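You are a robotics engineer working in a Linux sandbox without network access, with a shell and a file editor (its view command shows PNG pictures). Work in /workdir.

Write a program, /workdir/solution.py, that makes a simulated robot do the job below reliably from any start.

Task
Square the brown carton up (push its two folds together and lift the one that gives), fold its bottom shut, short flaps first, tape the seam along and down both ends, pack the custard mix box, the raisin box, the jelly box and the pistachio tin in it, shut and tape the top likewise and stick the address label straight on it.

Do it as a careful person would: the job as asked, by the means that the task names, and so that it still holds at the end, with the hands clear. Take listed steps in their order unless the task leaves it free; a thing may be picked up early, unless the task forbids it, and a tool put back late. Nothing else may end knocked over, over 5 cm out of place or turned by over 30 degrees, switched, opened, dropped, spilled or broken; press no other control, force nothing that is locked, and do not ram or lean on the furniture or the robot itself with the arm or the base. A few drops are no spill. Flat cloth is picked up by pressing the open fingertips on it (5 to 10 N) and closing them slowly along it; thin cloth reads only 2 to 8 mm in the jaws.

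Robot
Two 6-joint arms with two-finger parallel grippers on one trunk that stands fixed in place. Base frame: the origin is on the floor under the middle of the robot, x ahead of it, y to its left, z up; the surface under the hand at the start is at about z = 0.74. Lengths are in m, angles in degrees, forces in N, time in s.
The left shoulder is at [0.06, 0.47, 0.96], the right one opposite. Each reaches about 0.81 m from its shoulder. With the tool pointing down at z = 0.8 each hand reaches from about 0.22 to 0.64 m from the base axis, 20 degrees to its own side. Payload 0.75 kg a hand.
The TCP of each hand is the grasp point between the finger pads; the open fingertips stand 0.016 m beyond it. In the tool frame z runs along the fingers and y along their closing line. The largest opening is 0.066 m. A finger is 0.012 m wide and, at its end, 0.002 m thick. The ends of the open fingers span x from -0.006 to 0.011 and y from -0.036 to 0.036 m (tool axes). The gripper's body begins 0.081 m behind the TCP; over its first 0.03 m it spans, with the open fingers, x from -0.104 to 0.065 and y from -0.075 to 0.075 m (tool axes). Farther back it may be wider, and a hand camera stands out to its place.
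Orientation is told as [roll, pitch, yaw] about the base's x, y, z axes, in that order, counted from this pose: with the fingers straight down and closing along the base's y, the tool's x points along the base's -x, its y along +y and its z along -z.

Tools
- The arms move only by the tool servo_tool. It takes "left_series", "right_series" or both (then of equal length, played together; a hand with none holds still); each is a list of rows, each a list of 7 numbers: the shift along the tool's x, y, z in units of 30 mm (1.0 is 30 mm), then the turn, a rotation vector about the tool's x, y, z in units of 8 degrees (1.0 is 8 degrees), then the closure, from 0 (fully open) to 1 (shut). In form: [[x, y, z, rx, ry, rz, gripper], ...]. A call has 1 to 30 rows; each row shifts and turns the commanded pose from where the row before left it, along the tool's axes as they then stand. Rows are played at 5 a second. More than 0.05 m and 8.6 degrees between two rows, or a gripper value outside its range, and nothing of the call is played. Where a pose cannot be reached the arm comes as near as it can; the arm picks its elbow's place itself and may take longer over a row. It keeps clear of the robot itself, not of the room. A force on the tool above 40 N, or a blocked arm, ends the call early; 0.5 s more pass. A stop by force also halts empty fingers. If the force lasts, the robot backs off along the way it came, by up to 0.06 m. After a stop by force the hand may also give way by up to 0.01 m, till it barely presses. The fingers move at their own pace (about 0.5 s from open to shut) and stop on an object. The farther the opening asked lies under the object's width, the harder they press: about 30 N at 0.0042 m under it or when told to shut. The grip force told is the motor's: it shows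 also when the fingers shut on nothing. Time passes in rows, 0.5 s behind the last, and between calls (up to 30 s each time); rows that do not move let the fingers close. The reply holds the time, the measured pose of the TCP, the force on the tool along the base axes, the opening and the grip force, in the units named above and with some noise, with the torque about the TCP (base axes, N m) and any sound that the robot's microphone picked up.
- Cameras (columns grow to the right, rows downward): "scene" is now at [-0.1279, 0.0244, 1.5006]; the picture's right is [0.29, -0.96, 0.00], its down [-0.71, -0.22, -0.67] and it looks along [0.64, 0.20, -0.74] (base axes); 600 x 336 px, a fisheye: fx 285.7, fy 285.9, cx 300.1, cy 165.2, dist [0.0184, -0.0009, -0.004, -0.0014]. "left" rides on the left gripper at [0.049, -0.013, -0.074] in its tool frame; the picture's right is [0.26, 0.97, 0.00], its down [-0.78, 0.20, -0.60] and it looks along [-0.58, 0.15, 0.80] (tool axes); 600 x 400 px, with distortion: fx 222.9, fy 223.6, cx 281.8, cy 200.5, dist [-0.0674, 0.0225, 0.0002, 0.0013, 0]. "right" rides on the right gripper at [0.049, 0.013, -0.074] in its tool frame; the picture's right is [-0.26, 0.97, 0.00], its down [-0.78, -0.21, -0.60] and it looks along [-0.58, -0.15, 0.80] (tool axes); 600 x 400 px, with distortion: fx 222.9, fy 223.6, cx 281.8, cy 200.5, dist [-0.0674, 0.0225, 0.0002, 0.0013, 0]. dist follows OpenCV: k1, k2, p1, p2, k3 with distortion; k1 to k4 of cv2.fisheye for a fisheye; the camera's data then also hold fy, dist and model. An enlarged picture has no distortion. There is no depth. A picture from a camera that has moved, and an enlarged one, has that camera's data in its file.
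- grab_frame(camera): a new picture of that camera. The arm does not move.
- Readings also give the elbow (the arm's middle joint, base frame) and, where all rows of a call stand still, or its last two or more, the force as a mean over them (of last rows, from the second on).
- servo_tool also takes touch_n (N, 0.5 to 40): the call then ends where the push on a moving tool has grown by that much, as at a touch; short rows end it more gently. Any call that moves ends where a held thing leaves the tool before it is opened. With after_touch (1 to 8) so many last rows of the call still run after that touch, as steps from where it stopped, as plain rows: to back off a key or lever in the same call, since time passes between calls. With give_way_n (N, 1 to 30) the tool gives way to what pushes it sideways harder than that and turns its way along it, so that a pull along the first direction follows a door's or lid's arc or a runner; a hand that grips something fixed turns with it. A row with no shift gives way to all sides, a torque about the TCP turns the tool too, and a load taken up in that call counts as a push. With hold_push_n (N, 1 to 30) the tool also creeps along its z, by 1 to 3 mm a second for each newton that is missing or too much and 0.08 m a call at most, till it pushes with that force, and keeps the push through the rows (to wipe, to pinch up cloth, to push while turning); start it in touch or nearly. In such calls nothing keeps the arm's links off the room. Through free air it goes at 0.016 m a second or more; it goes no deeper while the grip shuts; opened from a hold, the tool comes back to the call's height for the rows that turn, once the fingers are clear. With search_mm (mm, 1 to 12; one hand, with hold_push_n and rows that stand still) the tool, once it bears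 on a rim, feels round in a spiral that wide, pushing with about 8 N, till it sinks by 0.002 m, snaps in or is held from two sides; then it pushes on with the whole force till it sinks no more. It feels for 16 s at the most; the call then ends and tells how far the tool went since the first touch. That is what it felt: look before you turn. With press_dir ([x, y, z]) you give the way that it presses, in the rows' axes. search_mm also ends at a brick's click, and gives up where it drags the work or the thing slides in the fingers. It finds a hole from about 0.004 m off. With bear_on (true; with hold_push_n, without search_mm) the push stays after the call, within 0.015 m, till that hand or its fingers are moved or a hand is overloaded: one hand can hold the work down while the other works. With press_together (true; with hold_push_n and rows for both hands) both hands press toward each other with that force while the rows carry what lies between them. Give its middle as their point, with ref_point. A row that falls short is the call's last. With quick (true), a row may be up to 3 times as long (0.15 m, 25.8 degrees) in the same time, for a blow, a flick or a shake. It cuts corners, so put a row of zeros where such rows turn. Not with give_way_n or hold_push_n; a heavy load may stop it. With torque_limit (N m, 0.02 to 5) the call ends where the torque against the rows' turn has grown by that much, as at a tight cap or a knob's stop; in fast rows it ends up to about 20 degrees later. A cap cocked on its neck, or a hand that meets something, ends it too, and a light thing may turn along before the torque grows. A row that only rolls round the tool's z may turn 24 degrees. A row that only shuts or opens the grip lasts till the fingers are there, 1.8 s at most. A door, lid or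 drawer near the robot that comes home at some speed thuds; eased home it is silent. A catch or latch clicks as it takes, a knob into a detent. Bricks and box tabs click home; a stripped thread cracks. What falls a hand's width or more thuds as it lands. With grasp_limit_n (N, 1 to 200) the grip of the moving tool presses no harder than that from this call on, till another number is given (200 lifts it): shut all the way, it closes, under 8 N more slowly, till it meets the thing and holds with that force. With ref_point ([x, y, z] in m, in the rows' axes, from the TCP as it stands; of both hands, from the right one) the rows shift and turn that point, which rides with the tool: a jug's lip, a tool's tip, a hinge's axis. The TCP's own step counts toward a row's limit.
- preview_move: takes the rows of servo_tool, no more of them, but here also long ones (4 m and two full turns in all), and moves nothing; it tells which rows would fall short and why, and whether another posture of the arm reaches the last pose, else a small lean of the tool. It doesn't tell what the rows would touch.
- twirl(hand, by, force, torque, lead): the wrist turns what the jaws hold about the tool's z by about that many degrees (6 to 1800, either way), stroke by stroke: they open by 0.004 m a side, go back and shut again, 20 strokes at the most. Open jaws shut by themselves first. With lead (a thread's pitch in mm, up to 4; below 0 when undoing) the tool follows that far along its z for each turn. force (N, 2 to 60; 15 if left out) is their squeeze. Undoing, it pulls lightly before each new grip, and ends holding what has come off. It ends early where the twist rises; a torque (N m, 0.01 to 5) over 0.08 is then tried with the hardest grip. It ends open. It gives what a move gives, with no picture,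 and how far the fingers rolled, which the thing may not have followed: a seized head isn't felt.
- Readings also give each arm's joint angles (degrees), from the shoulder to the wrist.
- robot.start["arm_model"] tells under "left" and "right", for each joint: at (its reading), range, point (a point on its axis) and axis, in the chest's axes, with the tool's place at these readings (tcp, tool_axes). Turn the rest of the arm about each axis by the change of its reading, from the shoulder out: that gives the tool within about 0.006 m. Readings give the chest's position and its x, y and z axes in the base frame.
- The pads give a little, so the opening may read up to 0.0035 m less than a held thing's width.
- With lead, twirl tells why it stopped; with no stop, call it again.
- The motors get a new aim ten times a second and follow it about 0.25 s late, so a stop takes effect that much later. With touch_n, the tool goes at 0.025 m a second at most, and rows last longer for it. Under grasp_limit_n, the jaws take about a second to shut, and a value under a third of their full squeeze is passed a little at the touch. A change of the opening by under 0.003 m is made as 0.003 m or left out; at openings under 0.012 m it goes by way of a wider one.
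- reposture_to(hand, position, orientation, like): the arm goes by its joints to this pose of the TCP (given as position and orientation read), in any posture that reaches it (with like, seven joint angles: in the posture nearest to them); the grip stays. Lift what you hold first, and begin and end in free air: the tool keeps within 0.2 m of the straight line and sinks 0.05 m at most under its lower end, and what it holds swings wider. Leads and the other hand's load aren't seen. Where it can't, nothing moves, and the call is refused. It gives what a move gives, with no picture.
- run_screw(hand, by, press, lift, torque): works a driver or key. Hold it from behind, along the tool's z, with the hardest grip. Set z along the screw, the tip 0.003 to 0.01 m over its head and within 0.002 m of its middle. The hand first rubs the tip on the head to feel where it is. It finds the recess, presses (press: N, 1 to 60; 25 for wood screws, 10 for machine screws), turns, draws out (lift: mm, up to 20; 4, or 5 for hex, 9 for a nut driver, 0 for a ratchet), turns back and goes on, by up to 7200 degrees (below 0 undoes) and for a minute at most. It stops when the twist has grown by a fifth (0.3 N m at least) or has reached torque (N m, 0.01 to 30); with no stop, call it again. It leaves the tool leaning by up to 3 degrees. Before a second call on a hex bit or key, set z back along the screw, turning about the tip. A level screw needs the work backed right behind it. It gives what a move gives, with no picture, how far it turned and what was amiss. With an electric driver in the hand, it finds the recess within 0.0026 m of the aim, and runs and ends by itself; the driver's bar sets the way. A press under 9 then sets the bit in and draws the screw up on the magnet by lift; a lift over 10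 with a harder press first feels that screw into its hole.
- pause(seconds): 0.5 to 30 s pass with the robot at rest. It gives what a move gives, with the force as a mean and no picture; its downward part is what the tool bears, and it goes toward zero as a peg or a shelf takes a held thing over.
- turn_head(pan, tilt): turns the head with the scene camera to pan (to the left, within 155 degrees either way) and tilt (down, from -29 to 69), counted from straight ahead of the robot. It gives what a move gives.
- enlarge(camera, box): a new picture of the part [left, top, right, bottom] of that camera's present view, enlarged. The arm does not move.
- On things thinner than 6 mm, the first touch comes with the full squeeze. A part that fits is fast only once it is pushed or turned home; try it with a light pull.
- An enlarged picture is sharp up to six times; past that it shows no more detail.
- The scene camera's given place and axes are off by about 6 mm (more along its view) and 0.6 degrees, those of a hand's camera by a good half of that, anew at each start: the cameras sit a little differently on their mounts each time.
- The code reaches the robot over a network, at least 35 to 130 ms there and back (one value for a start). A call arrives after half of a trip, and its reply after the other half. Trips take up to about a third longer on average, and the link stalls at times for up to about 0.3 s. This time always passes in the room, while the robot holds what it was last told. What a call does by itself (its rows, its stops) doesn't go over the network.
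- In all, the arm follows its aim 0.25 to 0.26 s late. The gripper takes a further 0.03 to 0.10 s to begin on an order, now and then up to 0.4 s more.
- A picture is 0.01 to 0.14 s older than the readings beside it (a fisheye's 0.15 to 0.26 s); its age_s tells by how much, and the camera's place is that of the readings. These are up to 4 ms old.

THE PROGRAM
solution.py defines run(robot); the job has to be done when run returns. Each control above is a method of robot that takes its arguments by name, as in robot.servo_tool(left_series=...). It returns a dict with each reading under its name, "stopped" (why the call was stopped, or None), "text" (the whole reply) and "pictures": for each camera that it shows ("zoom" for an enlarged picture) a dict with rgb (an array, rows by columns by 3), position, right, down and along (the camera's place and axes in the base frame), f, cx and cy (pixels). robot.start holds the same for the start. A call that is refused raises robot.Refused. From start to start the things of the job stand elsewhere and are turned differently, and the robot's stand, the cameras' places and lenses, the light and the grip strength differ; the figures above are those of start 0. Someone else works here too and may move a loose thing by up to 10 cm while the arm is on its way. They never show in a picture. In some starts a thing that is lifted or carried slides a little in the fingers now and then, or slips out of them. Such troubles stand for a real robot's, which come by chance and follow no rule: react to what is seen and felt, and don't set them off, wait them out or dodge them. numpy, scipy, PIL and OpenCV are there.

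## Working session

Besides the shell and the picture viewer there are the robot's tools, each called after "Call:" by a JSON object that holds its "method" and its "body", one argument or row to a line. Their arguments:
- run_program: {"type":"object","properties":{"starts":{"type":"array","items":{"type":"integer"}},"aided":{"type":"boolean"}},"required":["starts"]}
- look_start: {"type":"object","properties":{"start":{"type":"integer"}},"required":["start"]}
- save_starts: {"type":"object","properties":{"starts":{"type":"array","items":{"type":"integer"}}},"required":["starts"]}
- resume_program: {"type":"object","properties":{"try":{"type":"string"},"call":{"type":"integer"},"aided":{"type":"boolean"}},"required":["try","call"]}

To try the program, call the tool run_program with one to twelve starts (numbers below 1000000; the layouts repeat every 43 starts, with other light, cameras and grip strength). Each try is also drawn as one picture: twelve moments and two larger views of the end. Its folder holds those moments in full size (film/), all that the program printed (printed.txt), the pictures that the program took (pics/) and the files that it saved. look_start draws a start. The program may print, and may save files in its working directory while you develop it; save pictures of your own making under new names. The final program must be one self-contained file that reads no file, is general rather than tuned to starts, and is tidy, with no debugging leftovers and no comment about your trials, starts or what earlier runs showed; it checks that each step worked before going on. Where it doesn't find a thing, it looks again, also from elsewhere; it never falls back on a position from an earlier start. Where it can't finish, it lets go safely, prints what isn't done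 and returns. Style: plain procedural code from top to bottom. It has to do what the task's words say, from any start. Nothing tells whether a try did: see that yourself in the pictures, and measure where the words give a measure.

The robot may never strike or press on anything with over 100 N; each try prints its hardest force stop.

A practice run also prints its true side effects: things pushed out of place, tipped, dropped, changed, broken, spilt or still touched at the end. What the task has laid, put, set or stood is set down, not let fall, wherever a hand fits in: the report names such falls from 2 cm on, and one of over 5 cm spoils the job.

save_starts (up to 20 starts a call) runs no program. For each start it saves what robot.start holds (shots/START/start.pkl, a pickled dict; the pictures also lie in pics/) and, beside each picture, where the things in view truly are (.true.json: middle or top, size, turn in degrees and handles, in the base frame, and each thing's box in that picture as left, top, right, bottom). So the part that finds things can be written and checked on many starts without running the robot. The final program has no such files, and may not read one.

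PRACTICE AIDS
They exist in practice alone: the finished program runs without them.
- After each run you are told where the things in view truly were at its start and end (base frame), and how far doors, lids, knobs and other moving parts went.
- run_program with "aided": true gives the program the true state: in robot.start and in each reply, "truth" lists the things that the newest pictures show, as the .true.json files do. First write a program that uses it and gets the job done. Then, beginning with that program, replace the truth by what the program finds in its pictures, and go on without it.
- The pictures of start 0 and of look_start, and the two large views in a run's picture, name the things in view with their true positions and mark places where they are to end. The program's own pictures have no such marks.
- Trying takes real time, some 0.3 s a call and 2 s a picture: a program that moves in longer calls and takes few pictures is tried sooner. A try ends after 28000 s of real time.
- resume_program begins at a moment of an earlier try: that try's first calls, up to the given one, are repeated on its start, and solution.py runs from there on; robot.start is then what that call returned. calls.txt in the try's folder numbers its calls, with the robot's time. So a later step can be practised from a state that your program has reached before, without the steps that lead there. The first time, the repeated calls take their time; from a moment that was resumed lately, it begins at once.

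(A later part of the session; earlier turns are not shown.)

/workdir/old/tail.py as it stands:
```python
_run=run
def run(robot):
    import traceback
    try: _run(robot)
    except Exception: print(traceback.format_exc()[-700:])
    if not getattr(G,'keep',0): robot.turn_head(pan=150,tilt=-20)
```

```bash
cd /workdir && cat s/30_carton.py
```

```text
# ---------------------------------------------------------------- the carton

LENGTH, WIDTH, WALL, FLAP = 0.21, 0.15, 0.106, 0.075
BOTTOM_UP, UPRIGHT, SHUT = WALL + FLAP, WALL + 0.001, 0.003


def carton_shape(numbers, rim, lying=False):
    """The numbers are the place, the shear and the inward angles of the left, right, far and near upper flap.

    A lying carton has its rim towards the robot, and its place is under the middle of that rim.
    """
    middle, along = frame_at(numbers)
    ahead = np.cross(along, Z)
    foot, across, up = (middle + ahead * rim + Z * 0.078, Z, -ahead) if lying else (middle, ahead, Z)
    across = across * cos(numbers[3]) + along * sin(numbers[3])
    shape = [np.array([foot + along * u + across * v + up * w
                       for u in (-0.108, 0.108) for v in (-0.0775, 0.0775) for w in (0.002, rim)])]
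    for angle, out, half, side, span, length in zip(
            numbers[4:], (along, -along, across, -across), (0.107, 0.107, 0.077, 0.077),
            (across, across, along, along), (0.0715, 0.0715, 0.103, 0.103), (0.073, 0.073, 0.079, 0.079)):
        shape.append(np.array([foot + up * rim + out * half + side * span * s + (up * cos(angle) - out * sin(angle)) * r
                               for s in (-1, 1) for r in (0, length)]))
    return [('brown', corners) for corners in shape]


def find_carton(*guesses):
    """The carton, as the best fitting guess of (place, rim, flaps, lying); `flaps` is empty when it is shut."""
    def model(place, rim, flaps, lying):
        return (lambda numbers: carton_shape(numbers, rim + SHUT * (len(flaps) == 0), lying), vec(*place, 0, *flaps),
                [0.01, 0.01, 5, 10 if lying and rim == BOTTOM_UP else 3] + [10] * len(flaps))

    best = guesses[0]
    if len(guesses) > 1:
        best = max(guesses, key=lambda guess: match('scene', *model(*guess), 0.13, guess[0][2] + TURNS)[1])
    (shape_at, guess, spread), (_, rim, flaps, lying) = model(*best), best
    numbers = find('carton', shape_at, guess, spread, least=0.58)
    centre, along = frame_at(numbers)
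    state['heap'] = (centre, 0.2, 0.16) if lying else (centre, 0.17, rim + FLAP * bool(len(flaps)))
    state['guesses'] = [(numbers[:3], rim, numbers[4:], lying)]
    state['box'] = {'centre': centre, 'along': along, 'rim': rim, 'place': numbers[:3], 'shear': numbers[3],
                    'flaps': numbers[4:], 'open': (numbers[6:] < 45).any(), 'lying': lying, 'shape': shape_at(numbers)}
    return state['box']


def expect(place, rim, flaps=(0, 0, 0, 0), lying=False):
    """Notes how the next deed should leave the carton."""
    state['guesses'].append((place, rim, flaps, lying))


def find_again():
    """The carton, as it was last seen or as it is expected."""
    return find_carton(*state['guesses'])


def check_unmoved(what, shape):
    if not lies_at([close_up(grab('scene'), shape)], shape):
        raise RuntimeError(f'the {what} is no longer where it was')


def leaning(towards, degrees, x):
    """Tool axes with the fingers down and the hand leaning towards a level direction."""
    return tool_axes(-Z * cos(degrees) - towards * sin(degrees), x)


def find_flat(near):
    """Place of the flat carton, with its heading pointing away from the printed wall."""
    place = find_thing('carton', near)
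    picture = close_up(grab('scene'), flat_shape(place))
    middle, along = frame_at(place, TABLE + 0.008)
    u, v = np.meshgrid(np.arange(0.05, 0.15, 0.001), np.arange(-0.035, 0.035, 0.001))
    walls = [sample(picture['value'], project(picture, middle + side * along * u[..., None] + np.cross(along, Z) * v[..., None]))
             for side in (-1, 1)]
    ink = [np.nanmean(np.abs(np.diff(np.log(wall + 0.02)))) for wall in walls]
    print('ink', np.round(ink, 4))
    place = place + vec(0, 0, 180 * (ink[1] > ink[0]))
    return measure([picture], flat_shape, place, (0.01, 0.01, 5))[0]


def carry_flat(place, goal):
    """Takes the flat carton between the fingertips, by two opposite edges, and slides it towards the goal."""
    turn = wrap(goal[2] - place[2])
    quarters = np.round((90 - np.clip(turn / 2, -40, 40) - place[2]) / 90)
    first, half = wrap(place[2] + 90 * quarters), 0.13 if quarters % 2 else 0.18
    turn = np.clip(first + turn, 42, 138) - first
    shift = np.append(goal[:2] - place[:2], turn)
    at_thin_fold = {0: 'left', 2: 'right'}.get(quarters % 4)
    aside = np.clip(0.27 - place[0] + half * abs(cos(first)) + 0.03, 0, 0.07)

    def hands(share, out=0.0, up=0.0, force=0.0):
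        middle, across = frame_at(vec(*place[:2], first) + shift * share, TABLE + up)
        ahead = np.cross(across, Z)
        poses = {hand: in_reach(hand, middle + ahead * aside + across * SIDE[hand] * (half + 0.002 + out)
                                + Z * (0.002 if hand == at_thin_fold else 0.005), tool_axes(-Z, -ahead)) for hand in HANDS}
        return dict(poses, push={hand: -across * SIDE[hand] * force - Z * 2.5 * (hand == at_thin_fold and up == 0) for hand in HANDS})

    arms['left']['grip'] = arms['right']['grip'] = 1.0
    swing(**hands(0, 0.012, 0.12))
    move(**hands(0, 0.012, 0.025), speed=0.02)
    settle(*HANDS)
    if lies_at([close_up(grab('scene'), flat_shape(place))], flat_shape(place)):
        move(**hands(0, 0.012), speed=0.008, free=False)
        for share in np.linspace(0, 1, 2 + int(abs(turn) / 15)):
            move(**hands(share, force=6), speed=0.008, turn=3, free=False)
            brief(f'carry {share:.1f} {T("back wall")["centre"]} {T("inside")["yaw"]}')
            if np.linalg.norm(read_pose('left')[0] - read_pose('right')[0]) < 2 * half - 0.008:
                break
        move(**hands(share, 0.012), speed=0.006, free=False)
    move(shifted('left', Z * 0.14), shifted('right', Z * 0.14), speed=0.02)


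def goods_edge():
    return min(shape_of(name, state['places'][name])[0][1][:, 1].min() for name in GOODS)


def fold_travel(place):
    """How far the left fold has to go to the right while the carton rises, to leave the left hand room."""
    middle, along = frame_at(place)
    return np.clip((middle + along * 0.18)[1] - min(-0.04, goods_edge() - 0.175), 0.03, 0.125)


def room_at(place):
    """The least gap that the flat carton and the hands at its folds would have at that place."""
    middle, along = frame_at(place)
    solids = [corners[::len(corners) // 16 + 1] for name in (*GOODS, 'tape gun') for _, corners in shape_of(name, state['places'][name])]
    points = np.vstack([np.linspace(corners[:, None], corners[None], 5).reshape(-1, 3) for corners in solids]) - middle
    u, v = points @ along, np.abs(points @ np.cross(along, Z))
    gaps = [np.maximum(np.abs(u - centre) - length, v - width).min() for centre, length, width in ((-0.04, 0.29, 0.03), (0.01, 0.2, 0.14))]
    foot = middle + along * (0.18 - fold_travel(place))
    return min(*gaps, 0.712 - np.linalg.norm((foot - shoulder('left'))[:2]))


def lay_ready():
    """Brings the flat carton to where both hands can work on it. Gives its place."""
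    goal = max((vec(x, y, angle) for x in np.arange(0.36, 0.42, 0.01) for y in np.arange(-0.26, -0.04, 0.01) for angle in range(81, 104, 4)),
               key=lambda place: min(room_at(place), 0.018) - np.abs(place - (0.395, -0.12, 93)) @ (0.03, 0.01, 0.0002))
    place = state['places']['carton']
    for _ in range(7):
        place = find_flat(place)
        print('flat', place, room_at(place), 'goal', goal, room_at(goal))
        if (np.abs(wrap(place - goal)) < (0.025, 0.04, 11)).all() and room_at(place) > min(room_at(goal), 0.014) - 0.009:
            return place
        if np.linalg.norm(place[:2] - shoulder('left')[:2]) > 0.86:
            place = shove('right', place, (0.36, 0.26), 0.1)
        else:
            carry_flat(place, goal)
            park(*HANDS)
            place = goal
    raise RuntimeError('the flat carton cannot be brought into place')


def at_folds(place, angle, force=0.0, share=0.0, left_tilt=22, right_tilt=35, level=0.009, out=0.0, up=0.0):
    """The hands at the folds of the tube that has risen by that angle; the right fold lies between the parted fingers."""
    middle, along = frame_at(place)
    ahead = np.cross(along, Z)
    foot = middle + along * (0.18 - fold_travel(place) * share)
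    rise = (Z * sin(angle) - along * cos(angle)) * np.interp(angle, (30, 55), (0, 0.008))
    fold = foot - along * (LENGTH + WIDTH * cos(angle)) + Z * (np.interp(angle, (9, 45), (level, 0.006)) + WIDTH * sin(angle))
    parted = (along * cos(right_tilt) + Z * sin(right_tilt)) * 0.012
    return {'left': in_reach('left', foot + rise + along * (0.002 + out) + Z * (0.001 + up), leaning(along, left_tilt, -ahead)),
            'right': (fold + parted - along * out + Z * up, leaning(-along, right_tilt, -ahead)),
            'push': {'left': -along * min(force, 15) - Z * (2 + 0.17 * force) * (angle < 25 and up == 0),
                     'right': unit(foot - fold) * force}}


def squeeze(place, angle, force, *details, **more):
    """Pushes the folds together, and gives how far apart the hands are then."""
    move(**at_folds(place, angle, force, *details, **more), speed=0.008 if angle else 0.004, free=False)
    span = np.linalg.norm(read_pose('left')[0] - read_pose('right')[0])
    LAST.clear(); brief(f'sq {angle} {force} w={wall()} span={span*1000:.0f}/{np.linalg.norm(arms["left"]["aim"][0] - arms["right"]["aim"][0])*1000:.0f}')
    if angle < 50 and force > 5 and span < np.linalg.norm(arms['left']['aim'][0] - arms['right']['aim'][0]) - 0.014:
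        raise RuntimeError('a fingertip has slipped off its fold')
    return span


def lift_fold(place):
    """Pushes the folds of the flat carton together and lifts the right one, harder and at other heights till it gives."""
    along = frame_at(place)[1]
    for level, force in ((0.008, 20), (0.01, 22), (0.007, 24)):
        move(**at_folds(place, 0, level=level, out=0.011), speed=0.008, free=False)
        squeeze(place, 0, 3, level=level)
        flat = squeeze(place, 0, force, level=level)
        squeeze(place, 9, force, level=level)
        squeeze(place, 20, force - 3, level=level)
        if squeeze(place, 30, 12, 0, 22, 40, level) < flat - 0.003:
            return
        move(shifted('left', along * 0.012), shifted('right', -along * 0.03), speed=0.008, free=False)
    raise RuntimeError('the fold does not give')


def square_up(place):
    """Raises the tube between the two hands and bends it past square, so that it stays."""
    middle, along = frame_at(place)
    ahead, corner = np.cross(along, Z), middle + along * (0.18 - fold_travel(place) - LENGTH) + Z * 0.004
    risen = place[3] if len(place) > 3 else 0

    def lean_on(angle, force):
        tips = corner + WIDTH * (Z * sin(angle) - along * cos(angle)) + (along * cos(15) + Z * sin(15)) * 0.012
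        move(right=(tips, leaning(-along, 15, -ahead)), speed=0.01, push={'right': unit(along * 0.2 - Z) * force}, free=False)
        brief(f'lean {angle} w={wall()}')

    arms['left']['grip'], arms['right']['grip'] = 1.0, 0.7
    swing(**at_folds(place, risen, out=0.011, up=0.15))
    move(**at_folds(place, risen, out=0.011, up=0.018))
    check_unmoved('carton', flat_shape(place))
    if risen:
        move(**at_folds(place, risen - 3, out=0.011), speed=0.008, free=False)
        squeeze(place, risen - 3, 3, 0, 22, 40)
    else:
        lift_fold(place)
    for stage in ((30, 6, 0, 22, 40), (45, 6, 0.1, 22, 45), (54, 4, 0.45, 24, 48), (62, 4, 0.75, 30, 50), (75, 3, 0.95, 44, 50),
                  (90, 3, 1, 46, 40), (96, 3, 1, 46, 30)):
        if stage[0] > (risen or 30):
            squeeze(place, *stage)
    lean_on(98, 14)
    move(left=[shifted('left', along * 0.06 + Z * 0.08),
               in_reach('left', corner + along * 0.41 + Z * 0.25, leaning(along, 22, -ahead))], speed=0.02)
    for angle, force in ((110, 10), (122, 6), (134, 5)):
        lean_on(angle, force)
    pause(10)
    for angle in (120, 105, 97):
        lean_on(angle, 1)
    move(right=shifted('right', Z * 0.03), speed=0.008)
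    move(right=shifted('right', Z * 0.1))


def stand_up(box, goal):
    """Takes the open carton by the long flap that ends up on the far side, and stands it at the goal."""
    along, ahead = box['along'], np.cross(box['along'], Z)
    turn = wrap(goal[2] - box['place'][2])
    middle, goal_along = frame_at(goal)
    last_edge = middle - np.cross(goal_along, Z) * WIDTH / 2
    if box['lying']:
        first_edge = box['centre'] + along * WIDTH / 2 * sin(box['shear']) + ahead * box['rim']
        stages = [(angle, 1 - cos(angle), min(1, angle / 60), lift)
                  for angle, lift in zip(range(0, 91, 10), (0, 0, 0.005, 0.01, 0.012, 0.012, 0.012, 0.012, 0.01, 0.006))]
    else:
        first_edge = box['centre'] - ahead * WIDTH / 2
        stages = [(90, 0, 0, 0), (90, 0, 0, 0.006), (90, 1, 1, 0.006)]

    def grasp(angle, shifted_by, turned_by, lift, back=0.0):
        side = rot(Z, turn * turned_by) @ along
        tube = rot(side, angle) @ np.column_stack([np.cross(side, Z), side, Z])
        hinge = first_edge + (last_edge - first_edge) * shifted_by + tube @ vec(-box['rim'], 0, WIDTH + 0.005)
        fingers = rot(side, max(18, angle + 2)) @ np.cross(side, Z)
        return hinge + Z * lift - fingers * (0.019 + back), tool_axes(fingers, -side)

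    arms['right']['grip'] = 0.0
    swing(right=grasp(*stages[0][:3], 0.1 * box['lying'], 0.095))
    move(right=grasp(*stages[0], 0.095), speed=0.02)
    check_unmoved('carton', box['shape'])
    move(right=grasp(*stages[0]), speed=0.015)
    pinch_card('right')
    move(right=[grasp(*stage) for stage in stages[1:]], speed=0.015, turn=5)
    move(right=grasp(90, 1, 1, -0.002), speed=0.004, free=False)
    jaws(right=0)
    move(right=shifted('right', Z * 0.09), speed=0.02)


def pinch_card(hand):
    jaws(**{hand: 1}, grasp_limit_n=200)
    brief(f'pinch {read_gap(hand)}')
    if not 0.0012 < read_gap(hand) < 0.006:
        raise RuntimeError('the fingers have missed the flap')


def box_point(box, u, v, z):
    """A point by its place along the seam, across it and over the rim."""
    return box['centre'] + box['along'] * u + np.cross(box['along'], Z) * v + Z * (box['rim'] + z)


def gap_offset(box):
    """How far the gap between the short flaps lies to the left of the right hand, seen by the edge of the flap under it."""
    picture, lengths, widths = grab('right'), np.arange(-0.04, 0, 0.0005), np.arange(-0.035, -0.015, 0.002)
    points = read_pose('right')[0] + box['along'] * lengths[:, None, None] + np.cross(box['along'], Z) * widths[:, None]
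    card = sample(np.log(picture['value'] + 0.03) + likeness(picture, 'brown'), project(picture, points)).mean(1)
    fall = -5 * ndimage.gaussian_filter1d(card, 2, order=1, mode='nearest')
    print('  gap', round(lengths[fall.argmax()] * 1000 + 31, 1), round(fall.max(), 2))
    offset = lengths[fall.argmax()] + 0.031
    if not fall.max() > 0.4 or offset < -0.0047:
        raise RuntimeError('the right short flap has slipped from under the finger')
    return offset


def fold_short_flaps(box):
    """Folds both short flaps in at once, and leaves the open right hand on the two of them."""
    along = box['along']
    ahead = np.cross(along, Z)
    aside = rot(Z, 4) @ along

    def left(angle, radius, v=0.0, out=0.0):
        u = LENGTH / 2 + 0.005 * cos(angle) - radius * sin(angle) + out
        return box_point(box, u, v, radius * cos(angle) - 0.002), leaning(aside, 55, -aside)

    def right(angle, v=0.0, out=0.0, radius=0.064):
        u = 0.033 - LENGTH / 2 - 0.003 * cos(angle) + (radius + 0.003) * sin(angle) - out
        return box_point(box, u, v, radius * cos(angle) - 0.002), tool_axes(-Z, -ahead)

    arms['left']['grip'], arms['right']['grip'] = 1.0, 0.0
    swing(left(0, 0.13, out=0.03), right(0, out=0.025, radius=0.13))
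    check_unmoved('carton', box['shape'])
    move(left(0, 0.06, out=0.02), right(0, out=0.02), speed=0.015)
    settle(*HANDS)
    for left_angle, radius, right_angle, v in ((0, 0.06, 0, 0), (20, 0.06, 20, 0), (45, 0.056, 40, 0), (70, 0.05, 55, 0.015),
                                               (99, 0.045, 70, 0.03), (100, 0.045, 94, 0.03)):
        force = 3.0 * (left_angle > 0)
        move(left(left_angle, radius, -v), right(right_angle, v), speed=0.006, free=False,
             push={'left': (-along * cos(left_angle) - Z * sin(left_angle)) * force * 1.2,
                   'right': (along * cos(right_angle) - Z * sin(right_angle)) * force})
        brief(f'{left_angle} {fl(box)}')
    for deeper, enough in ((0, 0.0017), (2, 0.0022), (5, 0.0032), (8, 0.0042), (8, 0.0042)):
        offset = gap_offset(box)
        if offset < enough:
            break
        move(left=left(100 + deeper, 0.045, -0.03), speed=0.004, free=False, push={'left': arms['left']['push']})
        move(right=shifted('right', along * max(0.002, offset - 0.001)), speed=0.004, free=False, push={'right': -Z * 3})
    else:
        raise RuntimeError('the fingers do not reach from one short flap to the other')
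    move(left=[shifted('left', along * 0.01 + Z * 0.03), shifted('left', along * 0.09 + Z * 0.06)], speed=0.015)
    brief(fl(box))


def over_seam(box, z):
    """The right hand with one fingertip over each long flap."""
    return box_point(box, -0.005, 0, z), leaning(-box['along'], 15, box['along'])


def fold_long_flaps(box):
    """Turns the near flap over the short ones, folds the far one and leaves the open right hand on the seam."""
    along = box['along']
    ahead = np.cross(along, Z)

    def pinch(angle, back=0.0):
        up = Z * cos(angle) + ahead * sin(angle)
        fingers = -up * cos(75) - along * sin(75)
        return box_point(box, 0.064, -WIDTH / 2 - 0.002, 0) + up * 0.046 - fingers * back, tool_axes(fingers, -up)

    def far(angle, radius, lean, out=0.0):
        tip = box_point(box, -0.005, WIDTH / 2 + 0.004 - radius * sin(angle) + out, radius * cos(angle) + 0.002 * sin(angle))
        return tip - (ahead * cos(lean) - Z * sin(lean)) * 0.033, rot(along, lean) @ over_seam(box, 0)[1]

    arms['left']['grip'] = 0.0
    far_open, near_open = box['flaps'][2:]
    swing(left=pinch(near_open, 0.08), flipped=['left'])
    settle('left')
    move(left=pinch(near_open), speed=0.015)
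    pinch_card('left')
    for first, last in ((near_open, 36), (36, 56)):
        move(left=[pinch(angle) for angle in np.linspace(first, last, 5)], turn=4, free=False)
        brief(f'near {last} {fl(box)}')
        if np.linalg.norm(read_pose('left')[0] - arms['left']['aim'][0]) > 0.0095:
            raise RuntimeError('a short flap is in the way of the long one')
    move(right=[shifted('right', Z * 0.11), far(far_open, 0.1, 0, 0.02), far(far_open, 0.06, 15, 0.02)], speed=0.02)
    brief(fl(box))
    for angle, radius, lean in ((far_open, 0.06, 15), (far_open / 2 + 8, 0.06, 15), (15, 0.062, 15), (30, 0.062, 15), (42, 0.062, 15), (52, 0.057, 8)):
        force = (-ahead * cos(angle) - Z * sin(angle)) * 6.2 * (angle > far_open)
        move(arms['left']['aim'], far(angle, radius, lean), speed=0.006, free=False,
             push={'left': -force * vec(1, 1, 0) - Z * 6, 'right': force - Z * 2 * (angle > 10)})
        LAST.clear(); brief(f'{angle} {fl(box)}')
    move(arms['left']['aim'], over_seam(box, 0.034), speed=0.006, free=False, push={'right': -Z * 8 - ahead * 3, 'left': ahead * 2})
    LAST.clear(); brief(fl(box))
    jaws(left=0.65)
    move(left=pinch(52, 0.1), speed=0.015)
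    brief(fl(box))


def take_over_seam(box):
    """The right hand presses both long flaps shut; then the open left hand holds them down instead."""
    def astride(z, out=0.0):
        return box_point(box, 0.07 + out, 0, z), leaning(box['along'], 42, box['along'])

    move(right=over_seam(box, 0.003), speed=0.006, free=False, push={'right': -Z * 11})
    brief(fl(box))
    arms['left']['grip'] = 0.0
    swing(left=astride(0.06, 0.06))
    move(left=astride(0.02), speed=0.02)
    move(left=astride(0.003), speed=0.006, free=False, push={'left': -Z * 14})
    arms['left']['holds'] = 'flaps'
    move(right=shifted('right', Z * 0.01), speed=0.005, free=False)
    move(right=shifted('right', Z * 0.06 - box['along'] * 0.04), speed=0.02)


def slide(box, goal):
    """Slides the standing carton between the open hands, each astride one of two opposite corners."""
    turn = wrap(goal[2] - box['place'][2])
    height = box['rim'] - 0.035

    def hands(share, out=0.0, up=0.0, force=0.0):
        along = rot(Z, turn * share) @ box['along']
        middle = box['centre'] + (frame_at(goal)[0] - box['centre']) * share + Z * (height + up)
        corner = along * 0.11 + np.cross(along, Z) * 0.077
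        way = rot(Z, -45) @ along
        tips = corner + way * (out - 0.033)
        return {'left': in_reach('left', middle + tips + along * up, leaning(way, 55, way)),
                'right': in_reach('right', middle - tips, leaning(-way, 17, -way)),
                'push': {'left': -unit(corner) * force, 'right': unit(corner) * force}}

    arms['left']['grip'] = arms['right']['grip'] = 0.0
    swing(**hands(0, 0.045, 0.07))
    check_unmoved('carton', box['shape'])
    move(**hands(0, 0.045), speed=0.02)
    move(**hands(0, force=3), speed=0.008, free=False)
    for share in (0.25, 0.5, 0.75, 1):
        move(**hands(share, force=3), speed=0.01, turn=3, free=False, wait=int(share))
        brief(fl(box))
    move(**hands(1, 0.045), speed=0.012, free=False)
    move(**hands(1, 0.045, 0.07))


def tip_over(box):
    """Lays the carton on its far wall: the left hand presses its foot down, the right one leads its near top edge."""
    along = box['along']
    ahead = np.cross(along, Z)
    foot = box['centre'] + ahead * 0.077

    def astride(angle, back=0.0):
        skew = 30 + angle * 0.38
        tips = ahead * (0.033 * cos(skew) - 0.154) + Z * (0.185 - 0.033 * sin(skew)) - along * 0.015
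        lean = rot(along, angle - skew)
        return in_reach('right', foot + rot(along, angle) @ tips + lean @ Z * (0.002 + back), lean @ leaning(-along, 50, along))

    def press(angle, up=0.0):
        tip = along * 0.025 - ahead * 0.018 + Z * (0.185 + up)
        return in_reach('left', foot + rot(along, angle) @ tip, leaning(along, 45, along))

    arms['left']['grip'], arms['right']['grip'] = 0.85, 0.0
    swing(press(0, 0.05), astride(0, 0.07))
    check_unmoved('carton', box['shape'])
    move(press(0, 0.015), astride(0, 0.01), speed=0.01)
    move(left=press(0), speed=0.005, free=False, push={'left': -Z * 6})
    for angle in (6, 12, 18, 24):
        move(press(angle), astride(angle), speed=0.006, free=False, wait=0,
             push={'left': rot(along, angle) @ -Z * (6 - angle / 8)})
    move(left=[press(24, 0.03), shifted('left', along * 0.15 + Z * 0.08 - ahead * 0.06)], speed=0.02)
    for angle in range(30, 91, 10):
        move(right=astride(angle), speed=0.01, turn=4, free=False, wait=0)
    move(right=shifted('right', Z * 0.05 + ahead * 0.01), speed=0.01)
    move(right=shifted('right', Z * 0.04 - ahead * 0.12))


def spread_flaps(box):
    """Bends both long flaps outwards, so that a hand fits between them."""
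    along = box['along']
    ahead = np.cross(along, Z)

    def hands(angle, inside=0.0, up=0.0, force=0.0):
        v, z = WIDTH / 2 - 0.004 + 0.06 * sin(angle) - inside, 0.06 * cos(angle) + 0.003 * sin(angle) + up
        return {'left': (box_point(box, 0.066 + up, v, z), leaning(along, 43, along)),
                'right': (box_point(box, 0.06, -v, z), leaning(-along, 20, along)),
                'push': {hand: (ahead * SIDE[hand] * cos(angle) - Z * sin(angle)) * force for hand in HANDS}}

    arms['left']['grip'] = arms['right']['grip'] = 1.0
    swing(**hands(0, 0.02, 0.06))
    check_unmoved('carton', box['shape'])
    move(**hands(0, 0.02), speed=0.015)
    for angle in (0, 20, 40, 58):
        move(**hands(angle, force=3 * (angle > 0)), speed=0.008, free=False)
        brief(f'{angle} {fl(box)}')
    pause(8)
    move(**hands(25, 0.02), speed=0.01, free=False)
    move(**hands(25, 0.02, 0.08))
    brief(fl(box))
```

```bash
cd /workdir && cat s/60_label.py s/27_room.py; cat dbg.py; cat x/q.py; cat b.py; cat head.txt
```

```text
# ---------------------------------------------------------------- the label
# Its place is the middle of its free end, and its heading points to the other end.

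FEEDER, LABEL_PINCH, LABEL_ASIDE = TABLE + 0.075, 0.017, -0.032


def label_shape(place, height=FEEDER, slopes=(0, 0, 0)):
    """The label as three strips, each with its own slope."""
    end, along = frame_at(place, height)
    ends = np.cumsum([end] + [(along * cos(slope) - Z * sin(slope)) * 0.038 for slope in slopes], 0)
    return [('white', np.array([point + np.cross(Z, along) * v for point in pair for v in (-0.038, 0.038)]))
            for pair in zip(ends, ends[1:])]


def label_grip(hand, point, along, tilt, slip=np.zeros(3)):
    """The fingertips one over the other, pointing along the label; `slip` is their shift and turn in its plane."""
    frame = rot(np.cross(Z, along), tilt) @ rot(Z, heading(along))
    return point + frame @ vec(*slip[:2], 0), frame @ rot(Z, slip[2]) @ tool_axes(X, Y * SIDE[hand])


def label_skew(hand, place):
    """How far the hand turns from the label's length, so that its wrist bends to the side."""
    bearing = heading(frame_at(place)[0] - shoulder(hand))
    return SIDE[hand] * np.clip(14 - SIDE[hand] * wrap(place[2] - bearing), 0, 30)


def take_label(place):
    """Pinches the end that juts out of the feeder and peels the label off."""
    def grip(hand, depth, up=0.0, tilt=22):
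        end, along = frame_at(place, FEEDER)
        return label_grip(hand, end + along * depth + Z * up, along, tilt, vec(0, 0, label_skew(hand, place)))

    peel = ((0.016, 0.015, 18), (0.02, 0.03, 10), (0.028, 0.05, 8))
    for _ in range(4):
        hand = 'left' if all(allowed(solve('left', grip('left', *stage))) for stage in ((0.02,), *peel)) else 'right'
        arms[hand]['grip'] = 0.0
        swing(**{hand: grip(hand, -0.05, 0.06)})
        move(**{hand: grip(hand, -0.012, 0.004)}, speed=0.015)
        settle(hand)
        if lies_at([close_up(grab('scene'), label_shape(place))], label_shape(place)):
            approach(hand, grip(hand, 0.015))
            settle(hand)
            jaws(**{hand: 1}, grasp_limit_n=200)
            move(**{hand: [grip(hand, *stage) for stage in peel]}, speed=0.006, free=False)
            move(**{hand: grip(hand, -0.12, 0.13, 8)}, speed=0.015)
            if not lies_at([close_up(grab('scene'), label_shape(place))], label_shape(place), 0.88):
                arms[hand].update(holds='label', load=np.array([(x, y, 0.1) for x in (-0.07, 0.07) for y in (-0.04, 0.04)]))
                state['label'] = hand, label_skew(hand, place)
                return
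            jaws(**{hand: 0})
        move(**{hand: grip(hand, -0.08, 0.08)}, speed=0.02)
        park(hand)
        place = find('label', label_shape, place)
    raise RuntimeError('the label cannot be taken from its feeder')


def press_label(hand, box, places):
    """Presses on the label at these places along the seam, and stays on the last one."""
    def over(u, up):
        axes = leaning(box['along'] * SIDE[hand], 22 if hand == 'right' else 42, box['along'])
        return {hand: in_reach(hand, box_point(box, u, LABEL_ASIDE, SHUT + up), axes)}

    arms[hand]['grip'] = 0.35
    swing(**over(places[0], 0.06))
    for before, u in zip(places[:1] + places, places):
        move(**over(before, 0.014), speed=0.01, free=False)
        move(**over(u, 0.014), speed=0.01, free=False, wait=0)
        move(**over(u, 0), speed=0.005, free=False, push={hand: -Z * 8})


def lift_off(hand):
    move(**{hand: shifted(hand, Z * 0.014)}, speed=0.01, free=False)
    move(**{hand: shifted(hand, Z * 0.055)})
    park(hand)


def stick_label(box, hand, skew):
    """Lays the label along the near half of the top; the other hand pins it there, and the right one presses the rest on."""
    other, along = HANDS[hand == 'left'], box['along'] * -SIDE[hand]
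    middle, slip = box_point(box, 0, LABEL_ASIDE, SHUT), vec(0, 0, skew)

    def hold(height, tilt, up=0.0):
        point = middle + along * (0.06 - np.sqrt(0.096 ** 2 - height ** 2)) + Z * (height + up)
        return {hand: label_grip(hand, point, along, tilt, slip)}

    swing(**hold(0.045, 8, 0.06))
    move(**hold(0.045, 8, 0.008), speed=0.012)
    settle(hand)
    check_unmoved('carton', box['shape'])
    tips = read_pose(hand)[0]
    wanted = vec(*(tips - along * LABEL_PINCH)[:2], heading(along), 24, 29)
    found = sight('scene', lambda numbers: label_shape(numbers, tips[2] + 0.003, (8, *numbers[3:])), wanted,
                  (0.004, 0.004, 6, 6, 6), 0.02, wanted[2] + np.arange(-24, 25, 6))
    if found is None:
        raise RuntimeError('the label is not seen in the hand')
    offset = rot(Z, -found[2]) @ (tips - frame_at(found)[0])
    slip = vec(offset[0] - LABEL_PINCH, offset[1], skew + wanted[2] - found[2])
    print('slip', slip)
    for height, tilt in ((0.045, 8), (0.03, 14), (0.018, 25), (0.009, 36)):
        move(**hold(height, tilt), speed=0.005, turn=3)
    arms[hand]['holds'] = 'stuck label'
    press_label(other, box, [u * SIDE[other] for u in (0.045, 0.022, 0)])
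    release(hand, 0.8)
    move(**{hand: shifted(hand, Z * 0.012 - along * 0.03)}, speed=0.004, free=False)
    move(**{hand: shifted(hand, Z * 0.04 - along * 0.04)}, speed=0.015)
    park(hand)
    lift_off(other)
    press_label('right', box, [u * SIDE[hand] for u in (0.022, 0.047)])
    lift_off('right')


def check_label(box):
    end = box_point(box, 0.057, LABEL_ASIDE, SHUT)
    wanted = vec(*end[:2], heading(-box['along']))
    found = find('label', lambda place: label_shape(place, end[2]), wanted, reach=0.04)
    if abs(wrap(found[2] - wanted[2], 180)) > 6:
        raise RuntimeError('the label sits askew')
# ---------------------------------------------------------------- making room

def shove(hand, place, size, distance):
    """Pushes a flat thing towards the other hand, with both open fingertips at its edge. Gives where it should be then."""
    quarters = int(np.round((90 - place[2]) / 90))
    middle, way = frame_at(place + vec(0, 0, 90 * quarters + 90 + 90 * SIDE[hand]))

    def tips(travel, up=0.002):
        return {hand: in_reach(hand, middle + way * (travel - size[quarters % 2] / 2 - 0.006) + Z * up, tool_axes(-Z, -way))}

    arms[hand]['grip'] = 0.0
    swing(**tips(-0.016, 0.11))
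    move(**tips(-0.016, 0.02), speed=0.015)
    settle(hand)
    for travel in (-0.016, distance + 0.004):
        move(**tips(travel), speed=0.008, free=False, push={hand: -Z * 2})
    move(**tips(distance - 0.015, 0.006), speed=0.008, free=False)
    move(**tips(distance - 0.015, 0.11), speed=0.02)
    park(hand)
    return place + vec(*way[:2], 0) * distance


def find_board(guess, reach, turns=TURNS / 2):
    for more in (0, 0.08):
        picture = enlarge(grab('scene'), frame_at(guess)[0], 0.18 + reach + more)
        place = spot(picture, board_shape, guess, reach + more, guess[2] + turns)
        if place is not None:
            print('board', place)
            return place
    raise RuntimeError('the board is not to be seen')


def make_room():
    """Where the board with the goods lies in front of the robot, pushes it to the left."""
    for _ in range(3):
        middle = vec(*np.mean([state['places'][name][:2] for name in GOODS], 0), 0)
        if middle[1] > 0.07:
            return
        place = find_board(middle, 0.012, np.arange(0, 180, 3))
        room = table_goes_on(frame_at(place)[0] + Y * 0.14, Y, 0.06) + 0.07
        print('room', room)
        goal = shove('right', place, BOARD_SIZE, min(0.125 - place[1], room))
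        state['board'] = [place if state['board'] is None else state['board'][0], goal]
        for name in GOODS:
            state['places'][name] = find_thing(name, state['places'][name] + goal - place)
            state['goods'][name] = np.append(state['places'][name], BOARD)
    raise RuntimeError('the board cannot be pushed aside')

# ======== debugging layer
import pickle, traceback, copy
np.set_printoptions(precision=4, suppress=True, linewidth=220)
_log=open('log.txt','w'); _dat=open('dat.pkl','wb'); TR={}; CALL=[0]
def print(*a):
    _log.write(' '.join(str(x) for x in a)+'\n'); _log.flush()
class Spy:
    def __init__(s,r): s.r=r; s.start=r.start; s.Refused=r.Refused; s.take(r.start)
    def take(s,r):
        if 'truth' in r: TR.update({t['name']:t for t in r['truth']})
    def __getattr__(s,n):
        def f(**k):
            dump()
            r=getattr(s.r,n)(**k); CALL[0]+=1; s.take(r)
            short=[(a,b) for a,b in r.items() if 'out of reach' in a]
            if short: print('SHORT',CALL[0],short)
            if r.get('stopped'): print('STOP',CALL[0],r['stopped'][:110])
            std=('heard','right joints','left joints','time_s','left_','right_','chest','head','pictures','text','truth','stopped','taken')
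            o={a:b for a,b in r.items() if not a.startswith(std+('stops so far',))}
            if o and n!='enlarge': print('   R',CALL[0],str(o)[:200])
            return r
        return f
def dump():
    if 'reply' in state:
        keep={k:v for k,v in state.items() if k not in('robot','reply') and not k.startswith('pic')}
        pickle.dump((CALL[0],copy.deepcopy(arms),{k:v for k,v in state['reply'].items() if k not in('pictures','text','arm_model')},dict(TR),keep),_dat); _dat.flush()
LAST={}
def ints(v): return ','.join(str(int(round(x))) for x in v)
def brief(tag='',*quiet):
    if quiet: return
    s=f'[{CALL[0]}] {tag}'
    for h in HANDS:
        p,R=read_pose(h); c=arms[h]['aim']
        if np.linalg.norm(LAST.get(h,0)-c[0])>1e-4: s+=f' |{h[0]} '+ints((p-Z*TABLE)*1000)+' e'+ints((p-c[0])*1000)+' F'+ints(read_force(h))
        LAST[h]=c[0]
    print(s)
def T(n=''): return TR['brown carton'+(' '+n if n else '')]
def has(n): return 'brown carton '+n in TR
def wall():
    for n,t in TR.items():
        if 'wall' in n: return t['now'] if 'back' not in n else round(180-t['now'],1)
def fl(w='bottom'):
    if isinstance(w,dict): w='top' if w['rim']<.15 else 'bottom'
    if not has('inside'): return ''
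    return ' '.join(f"{n[0]}={T(n+f' {w} flap')['now']:.0f}" for n in('left','right','front','back') if has(n+f' {w} flap'))+f" w={wall()} c={ints(vec(*T('inside')['top'])*1000)} {T('inside')['yaw']:.0f}"
def truebox():
    t=T('inside'); u=vec(-cos(t['yaw']),-sin(t['yaw']),0); u*=np.sign(u[1]); c=vec(*t['top']); c[2]=TABLE
    return c+u*(-.075*cos(wall())),u,np.cross(u,Z)
def tr(*names):
    for n,t in TR.items():
        if not names or any(x in n for x in names): print('   T',{k:v for k,v in t.items() if k not in('box','shut_open','moves')})
def shot(point,half=70,cam='scene'):
    p=grab(cam); return enlarge(p,point,half/p['f']*np.linalg.norm(point-p['position']))
def restore():
    if 'SAVED' in globals():
        a,k,t=pickle.loads(bytes.fromhex(SAVED)); [arms[h].update(a[h]) for h in a]; state.update(k)
        for n,v in t.items(): TR.setdefault(n,v)
def tbox(rim):
    c,u,_=truebox(); return dict(centre=c,along=u,rim=rim)

NSEEN=[0]
def seen(p,shape_at,numbers,share,count):
    shape=shape_at(numbers); im=p['rgb'].copy(); f,n=contour(p,shape,4)
    if f:
        for u,v in project(p,contour_points(shape,f)): cv2.circle(im,(int(round(u)),int(round(v))),1,(0,255,255),-1)
    NSEEN[0]+=1; cv2.imwrite(f'seen_{NSEEN[0]:02}.jpg',im[...,::-1]); numbers=np.array(numbers)
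    print(f'[{CALL[0]}] seen {NSEEN[0]} {p["camera"]}',ints(numbers[:2]*1000),np.round(numbers[2:],1),f'{share:.2f}',count)

def gun_note(tag):
    if 'red tape gun' not in TR or 'box' not in state: return brief(tag)
    t=TR['red tape gun']; c=vec(*t['centre']); d=unit(c-vec(*t['handles'][0])); P,R=read_pose('right'); hint=R@held_gun(state['gun'])[1][:,2]; best=None
    for a in np.arange(0,360,.5):
        n=rot(d,a)@unit(np.cross(d,X+Y*.1)); gx=rot(n,-10.3)@d
        e=abs(np.degrees(np.arccos(np.clip(n[2],-1,1)))-t['tilt'])+2*(1-n@hint)+abs(wrap(heading(gx)-t['yaw'],180))*.02
        if best is None or e<best[0]: best=(e,np.column_stack([gx,np.cross(n,gx),n]))
    M=best[1]; b,u,a=truebox(); o=c+M@ROLLER-b-Z*state['box']['rim']; e=P-arms['right']['aim'][0]; E=np.array([u,a,Z])
    print(f"[{CALL[0]}] {tag} true={ints(E@o*1000)} dR={ints(rotvec((R@held_gun(state['gun'])[1]).T@M))} c={ints(b[:2]*1000)}")
def read_force(hand): return vec(*state['reply'][hand + '_force'])
def box_axes(box): return np.array([box['along'],np.cross(box['along'],Z),Z])
def main():
    box=state['box']
    tape_right_end(box)
    hold_corner(box)
    tape_left_end(box)
    put_gun_back()
    back_off('left', 0.05)
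    release('left')
    park(*HANDS)
    print(is_taped(find_carton((box['place'], box['rim'], (), False))))
    state['keep']=True
#!/usr/bin/env python3
"""b.py EXPERIMENT [RUN CALL]: build solution.py; CALL counts as in the log of that run; prints the resume arguments"""
import sys,glob,pickle,os,re
def rundir(n): return glob.glob(f"/workdir/runs/{n}" if "_" in n else f"/workdir/runs/{int(n):03d}_*")[0]
def load(n):
    f=open(rundir(n)+'/dat.pkl','rb'); o=[]
    while True:
        try: o.append(pickle.load(f))
        except EOFError: return o
def offset(n):
    m=re.search(r'^BASE=(\d+)',open(rundir(n)+'/solution.py').read(),re.M); return int(m.group(1)) if m else 0
def sources(): return ''.join(open(f).read()+'\n\n' for f in sorted(glob.glob('/workdir/s/*.py')))
if __name__=='__main__':
    src=sources()+open('dbg.py').read()
    for f in sys.argv[1].split(','): src+=open('x/'+f+'.py').read()
    if len(sys.argv)>2:
        assert int(sys.argv[3])<=load(sys.argv[2])[-1][0], 'beyond the end'
        d=[x for x in load(sys.argv[2]) if x[0]<=int(sys.argv[3])][-1]; base=offset(sys.argv[2])+int(sys.argv[3])
        src+=f"\nBASE={base}\nSAVED='{pickle.dumps((d[1],d[4],d[3])).hex()}'\n"; pickle.dump(d,open('/tmp/from.pkl','wb'))
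        print('resume',os.path.basename(rundir(sys.argv[2])),base)
    elif os.path.exists('/tmp/from.pkl'): os.remove('/tmp/from.pkl')
    src+=open('tail.py').read(); compile(src,'s','exec'); open('solution.py','w').write(src)
"""Squares a flat carton up, shuts and tapes its bottom, packs it, shuts and tapes its top and labels it.

Things are found by fitting their outlines to the pictures. The list STEPS at the end gives the order of the work;
each step checks its result, and is begun anew where it has gone wrong.
"""
```

```bash
cd /workdir && ls runs | tail -20; cat runs/105_*/log.txt | cut -c1-170 | head -80; cat tail.py; cat ed.py
```

```text
097_start43
098_start2
099_start2
100_start2
101_start2
101_start44
101_start45
101_start47
101_start48
101_start49
101_start50
101_start52
101_start54
101_start55
101_start56
101_start57
102_start45
103_start2
104_start54
105_start54
[4] seen 1 scene 498,45677 [0.5 0.  0.  0. ] 0.00 0
[4] seen 2 right 498,45677 [0.5 0.  0.  0. ] 0.00 0
[5] hang true=-210,-4,28 dR=1,1,0 c=368,-222
[8] -0.128 -0.040 L-55 F0.0  -128,-3,-42 g21.8 n=0,44,0,4,1,2 s=0.7 st=0,0,2 true=-123,-2,-46 dR=0,1,1 c=368,-222
[10] -0.122 -0.038 L-55 F5.5 rip -125,0,-44 g22.4 n=1,44,3,3,1,2 s=0.7 st=0,0,1 true=-121,0,-47 dR=0,1,0 c=368,-222
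[12] -0.122 -0.040 L-55 F5.5  -124,-1,-45 g23.0 n=2,45,5,3,1,1 s=0.7 st=0,1,0 true=-120,1,-48 dR=0,1,0 c=368,-222
[14] -0.122 -0.032 L-55 F5.5  -125,-1,-41 g23.4 n=2,45,7,3,1,1 s=0.7 st=0,3,2 true=-121,-1,-43 dR=1,0,0 c=368,-222
[16] -0.122 -0.022 L-55 F3.6 rip -125,1,-23 g23.4 n=2,46,8,3,1,1 s=0.7 st=0,3,2 true=-121,-2,-26 dR=0,0,0 c=368,-222
[18] -0.122 -0.012 L-55 F3.3 rip -125,1,-12 g23.4 n=2,46,8,3,1,1 s=0.7 st=0,2,3 true=-120,-1,-14 dR=1,0,0 c=368,-222
[20] -0.122 -0.003 L-55 F3.3  -125,1,-3 g23.4 n=2,46,8,3,1,1 s=0.7 st=0,2,3 true=-121,-1,-6 dR=0,0,0 c=368,-222
[22] -0.126 0.004 L-50 F0.0  -123,1,8 g23.0 n=2,46,6,3,1,1 s=0.7 st=0,1,2 true=-119,1,5 dR=0,0,0 c=368,-222
[24] -0.118 0.024 L-25 F0.0  -107,4,36 g21.8 n=1,46,1,2,1,1 s=0.8 st=1,1,-1 true=-102,-4,34 dR=-2,-2,0 c=368,-222
[26] -0.100 0.025 L9 F0.0  -91,-3,30 g21.8 n=0,45,0,2,1,1 s=0.8 st=-3,0,-4 true=-91,-6,26 dR=-2,0,1 c=368,-222
[28] -0.100 0.025 L9 F0.0  -98,0,27 g21.8 n=0,44,0,2,1,2 s=0.8 st=-4,-1,-5 true=-97,0,25 dR=-1,1,0 c=368,-222
[30] -0.100 0.016 L9 F11.0 rip -97,-4,17 g21.8 n=0,44,0,2,0,2 s=0.8 st=-5,0,-5 true=-96,-2,15 dR=1,1,1 c=368,-222
[32] -0.065 0.016 L9 F11.0 rip -74,-7,17 g21.8 n=0,42,0,1,0,2 s=0.8 st=0,2,-5 true=-72,-6,14 dR=-1,1,1 c=368,-222
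[34] -0.074 0.024 L9 F0.0 rip -69,2,24 g21.8 n=0,43,0,1,0,2 s=0.8 st=-4,1,-5 true=-66,1,22 dR=-1,0,0 c=368,-222
[36] -0.065 0.024 L9 F0.0  -65,-2,20 g21.8 n=0,43,0,1,0,2 s=0.8 st=-4,2,-3 true=-61,-5,19 dR=-2,1,0 c=368,-222
[38] -0.065 0.016 L9 F11.0  -66,-2,16 g21.8 n=0,42,0,1,0,2 s=0.8 st=-4,1,-3 true=-63,-2,15 dR=1,1,0 c=368,-222
[40] -0.030 0.016 L9 F11.0 rip -43,-4,16 g21.8 n=1,41,1,1,0,2 s=0.7 st=3,3,-3 true=-41,-4,14 dR=0,1,1 c=368,-222
[46] 0.005 0.016 L9 F11.0 rip, rip 3,-1,17 g21.8 n=1,40,1,2,0,2 s=0.8 st=4,2,-3 true=4,0,14 dR=0,1,1 c=368,-222
[48] 0.040 0.016 L9 F11.0 rip 41,-1,17 g21.8 n=0,39,1,2,0,2 s=0.8 st=5,0,-3 true=42,-1,15 dR=-2,1,1 c=368,-222
[50] 0.075 0.016 L9 F11.0 rip 74,-1,17 g21.8 n=0,39,1,2,0,3 s=0.8 st=5,0,-3 true=75,-2,14 dR=0,0,1 c=368,-222
[52] 0.098 0.016 L9 F11.0 rip 97,0,17 g21.8 n=0,38,1,2,0,3 s=0.8 st=5,-1,-3 true=98,-1,14 dR=-1,1,1 c=369,-222
[54] 0.100 0.024 L9 F0.0  113,-2,24 g21.8 n=1,38,0,1,0,3 s=0.7 st=-2,0,-3 true=115,-5,22 dR=-2,0,0 c=369,-222
[56] 0.122 0.018 L45 F0.0  130,2,12 g21.8 n=1,39,0,2,-1,3 s=0.7 st=-6,1,1 true=133,-3,9 dR=-1,0,0 c=369,-222
[58] 0.129 -0.002 L69 F0.0  130,0,-9 g21.8 n=2,38,-1,2,-1,3 s=0.7 st=-7,0,5 true=132,-6,-10 dR=-3,0,1 c=369,-222
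[60] 0.129 -0.002 L69 F0.0  127,-2,-8 g21.8 n=2,37,-1,2,-1,2 s=0.7 st=-5,0,9 true=128,-6,-10 dR=-3,0,0 c=369,-222
[62] 0.129 -0.002 L69 F0.0  128,-1,-4 g21.8 n=2,37,-1,2,-1,2 s=0.7 st=-5,0,10 true=129,-5,-5 dR=-3,0,0 c=369,-222
[64] 0.122 -0.002 L69 F5.5  119,1,-8 g22.7 n=2,37,-4,1,-1,2 s=0.7 st=-5,0,8 true=120,-5,-10 dR=-3,0,0 c=368,-222
[66] 0.122 -0.004 L69 F5.5  119,-1,-10 g23.4 n=2,37,-7,1,-1,2 s=0.8 st=-5,0,7 true=121,-4,-13 dR=-3,1,0 c=368,-222
[68] 0.122 -0.013 L69 F3.9 rip 119,1,-16 g23.7 n=2,37,-8,1,-1,2 s=0.8 st=-5,0,7 true=121,-2,-19 dR=-3,0,0 c=368,-222
[70] 0.122 -0.022 L69 F2.2  119,2,-21 g23.7 n=2,37,-8,1,-1,1 s=0.8 st=-5,-1,6 true=122,-2,-24 dR=-3,0,0 c=369,-222
[72] 0.122 -0.031 L69 F2.2  119,2,-27 g23.7 n=2,37,-8,1,-1,1 s=0.7 st=-5,-2,4 true=120,-4,-30 dR=-3,-1,0 c=369,-222
[74] 0.122 -0.040 L69 F2.2  119,1,-41 g23.7 n=2,38,-8,1,-1,1 s=0.8 st=-5,-2,5 true=120,-5,-43 dR=-3,-1,0 c=369,-222
[76] 0.122 -0.041 L56 F2.3  119,-4,-42 g23.7 n=1,37,-8,1,-1,1 s=0.7 st=-5,-1,5 true=120,-9,-44 dR=-3,0,0 c=369,-222
[78] 0.122 -0.041 L46 F2.3 snap 121,1,-41 g23.7 n=1,37,-8,0,0,1 s=0.7 st=-5,-1,4 true=123,-3,-43 dR=-2,0,0 c=369,-222
[83] lay down n=1,43,0,1,-1,1 s=0.8 true=-195,28,130 dR=1,3,1 c=369,-222
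[93] seen 3 scene 371,-224 [120.9  -2.4] 0.80 150
  tape 0.42 [1.2 1.2 1.1 1.1 1.2 1.1 1.1 1.1 1.2 1.1 1.2 1.1 1.2 1.1]
  tape 0.47 [0.7 0.7 0.7 0.7 0.7]
  tape 0.51 [0.9 0.9 0.9 0.9 0.9]
True

def run(robot):
    robot=Spy(robot)
    try:
        wake_up(robot); restore(); main()
    except Exception: print(traceback.format_exc()[-800:])
    dump()
    if not state.get('keep'): robot.r.turn_head(pan=150,tilt=-20)
import glob
def rep(old,new,count=1):
    hits=[f for f in sorted(glob.glob('/workdir/s/*.py')) if old in open(f).read()]
    n=sum(open(f).read().count(old) for f in hits)
    assert n==count,(n,old)
    for f in hits:
        s=open(f).read(); open(f,'w').write(s.replace(old,new))
def fn(name,new):
    import re
    for f in sorted(glob.glob('/workdir/s/*.py')):
        s=open(f).read(); m=re.search(r'^def '+name+r'\(.*?(?=^\S|\Z)',s,re.S|re.M)
        if m:
            m=re.search(r'^def '+name+r'\([^\n]*\n(?:(?:[ \t][^\n]*)?\n)*',s,re.M)
            tail='\n\n' if m.end()<len(s) else ''
            open(f,'w').write(s[:m.start()]+(new.strip('\n')+'\n'+tail if new.strip() else '')+s[m.end():]); return
    raise KeyError(name)
```

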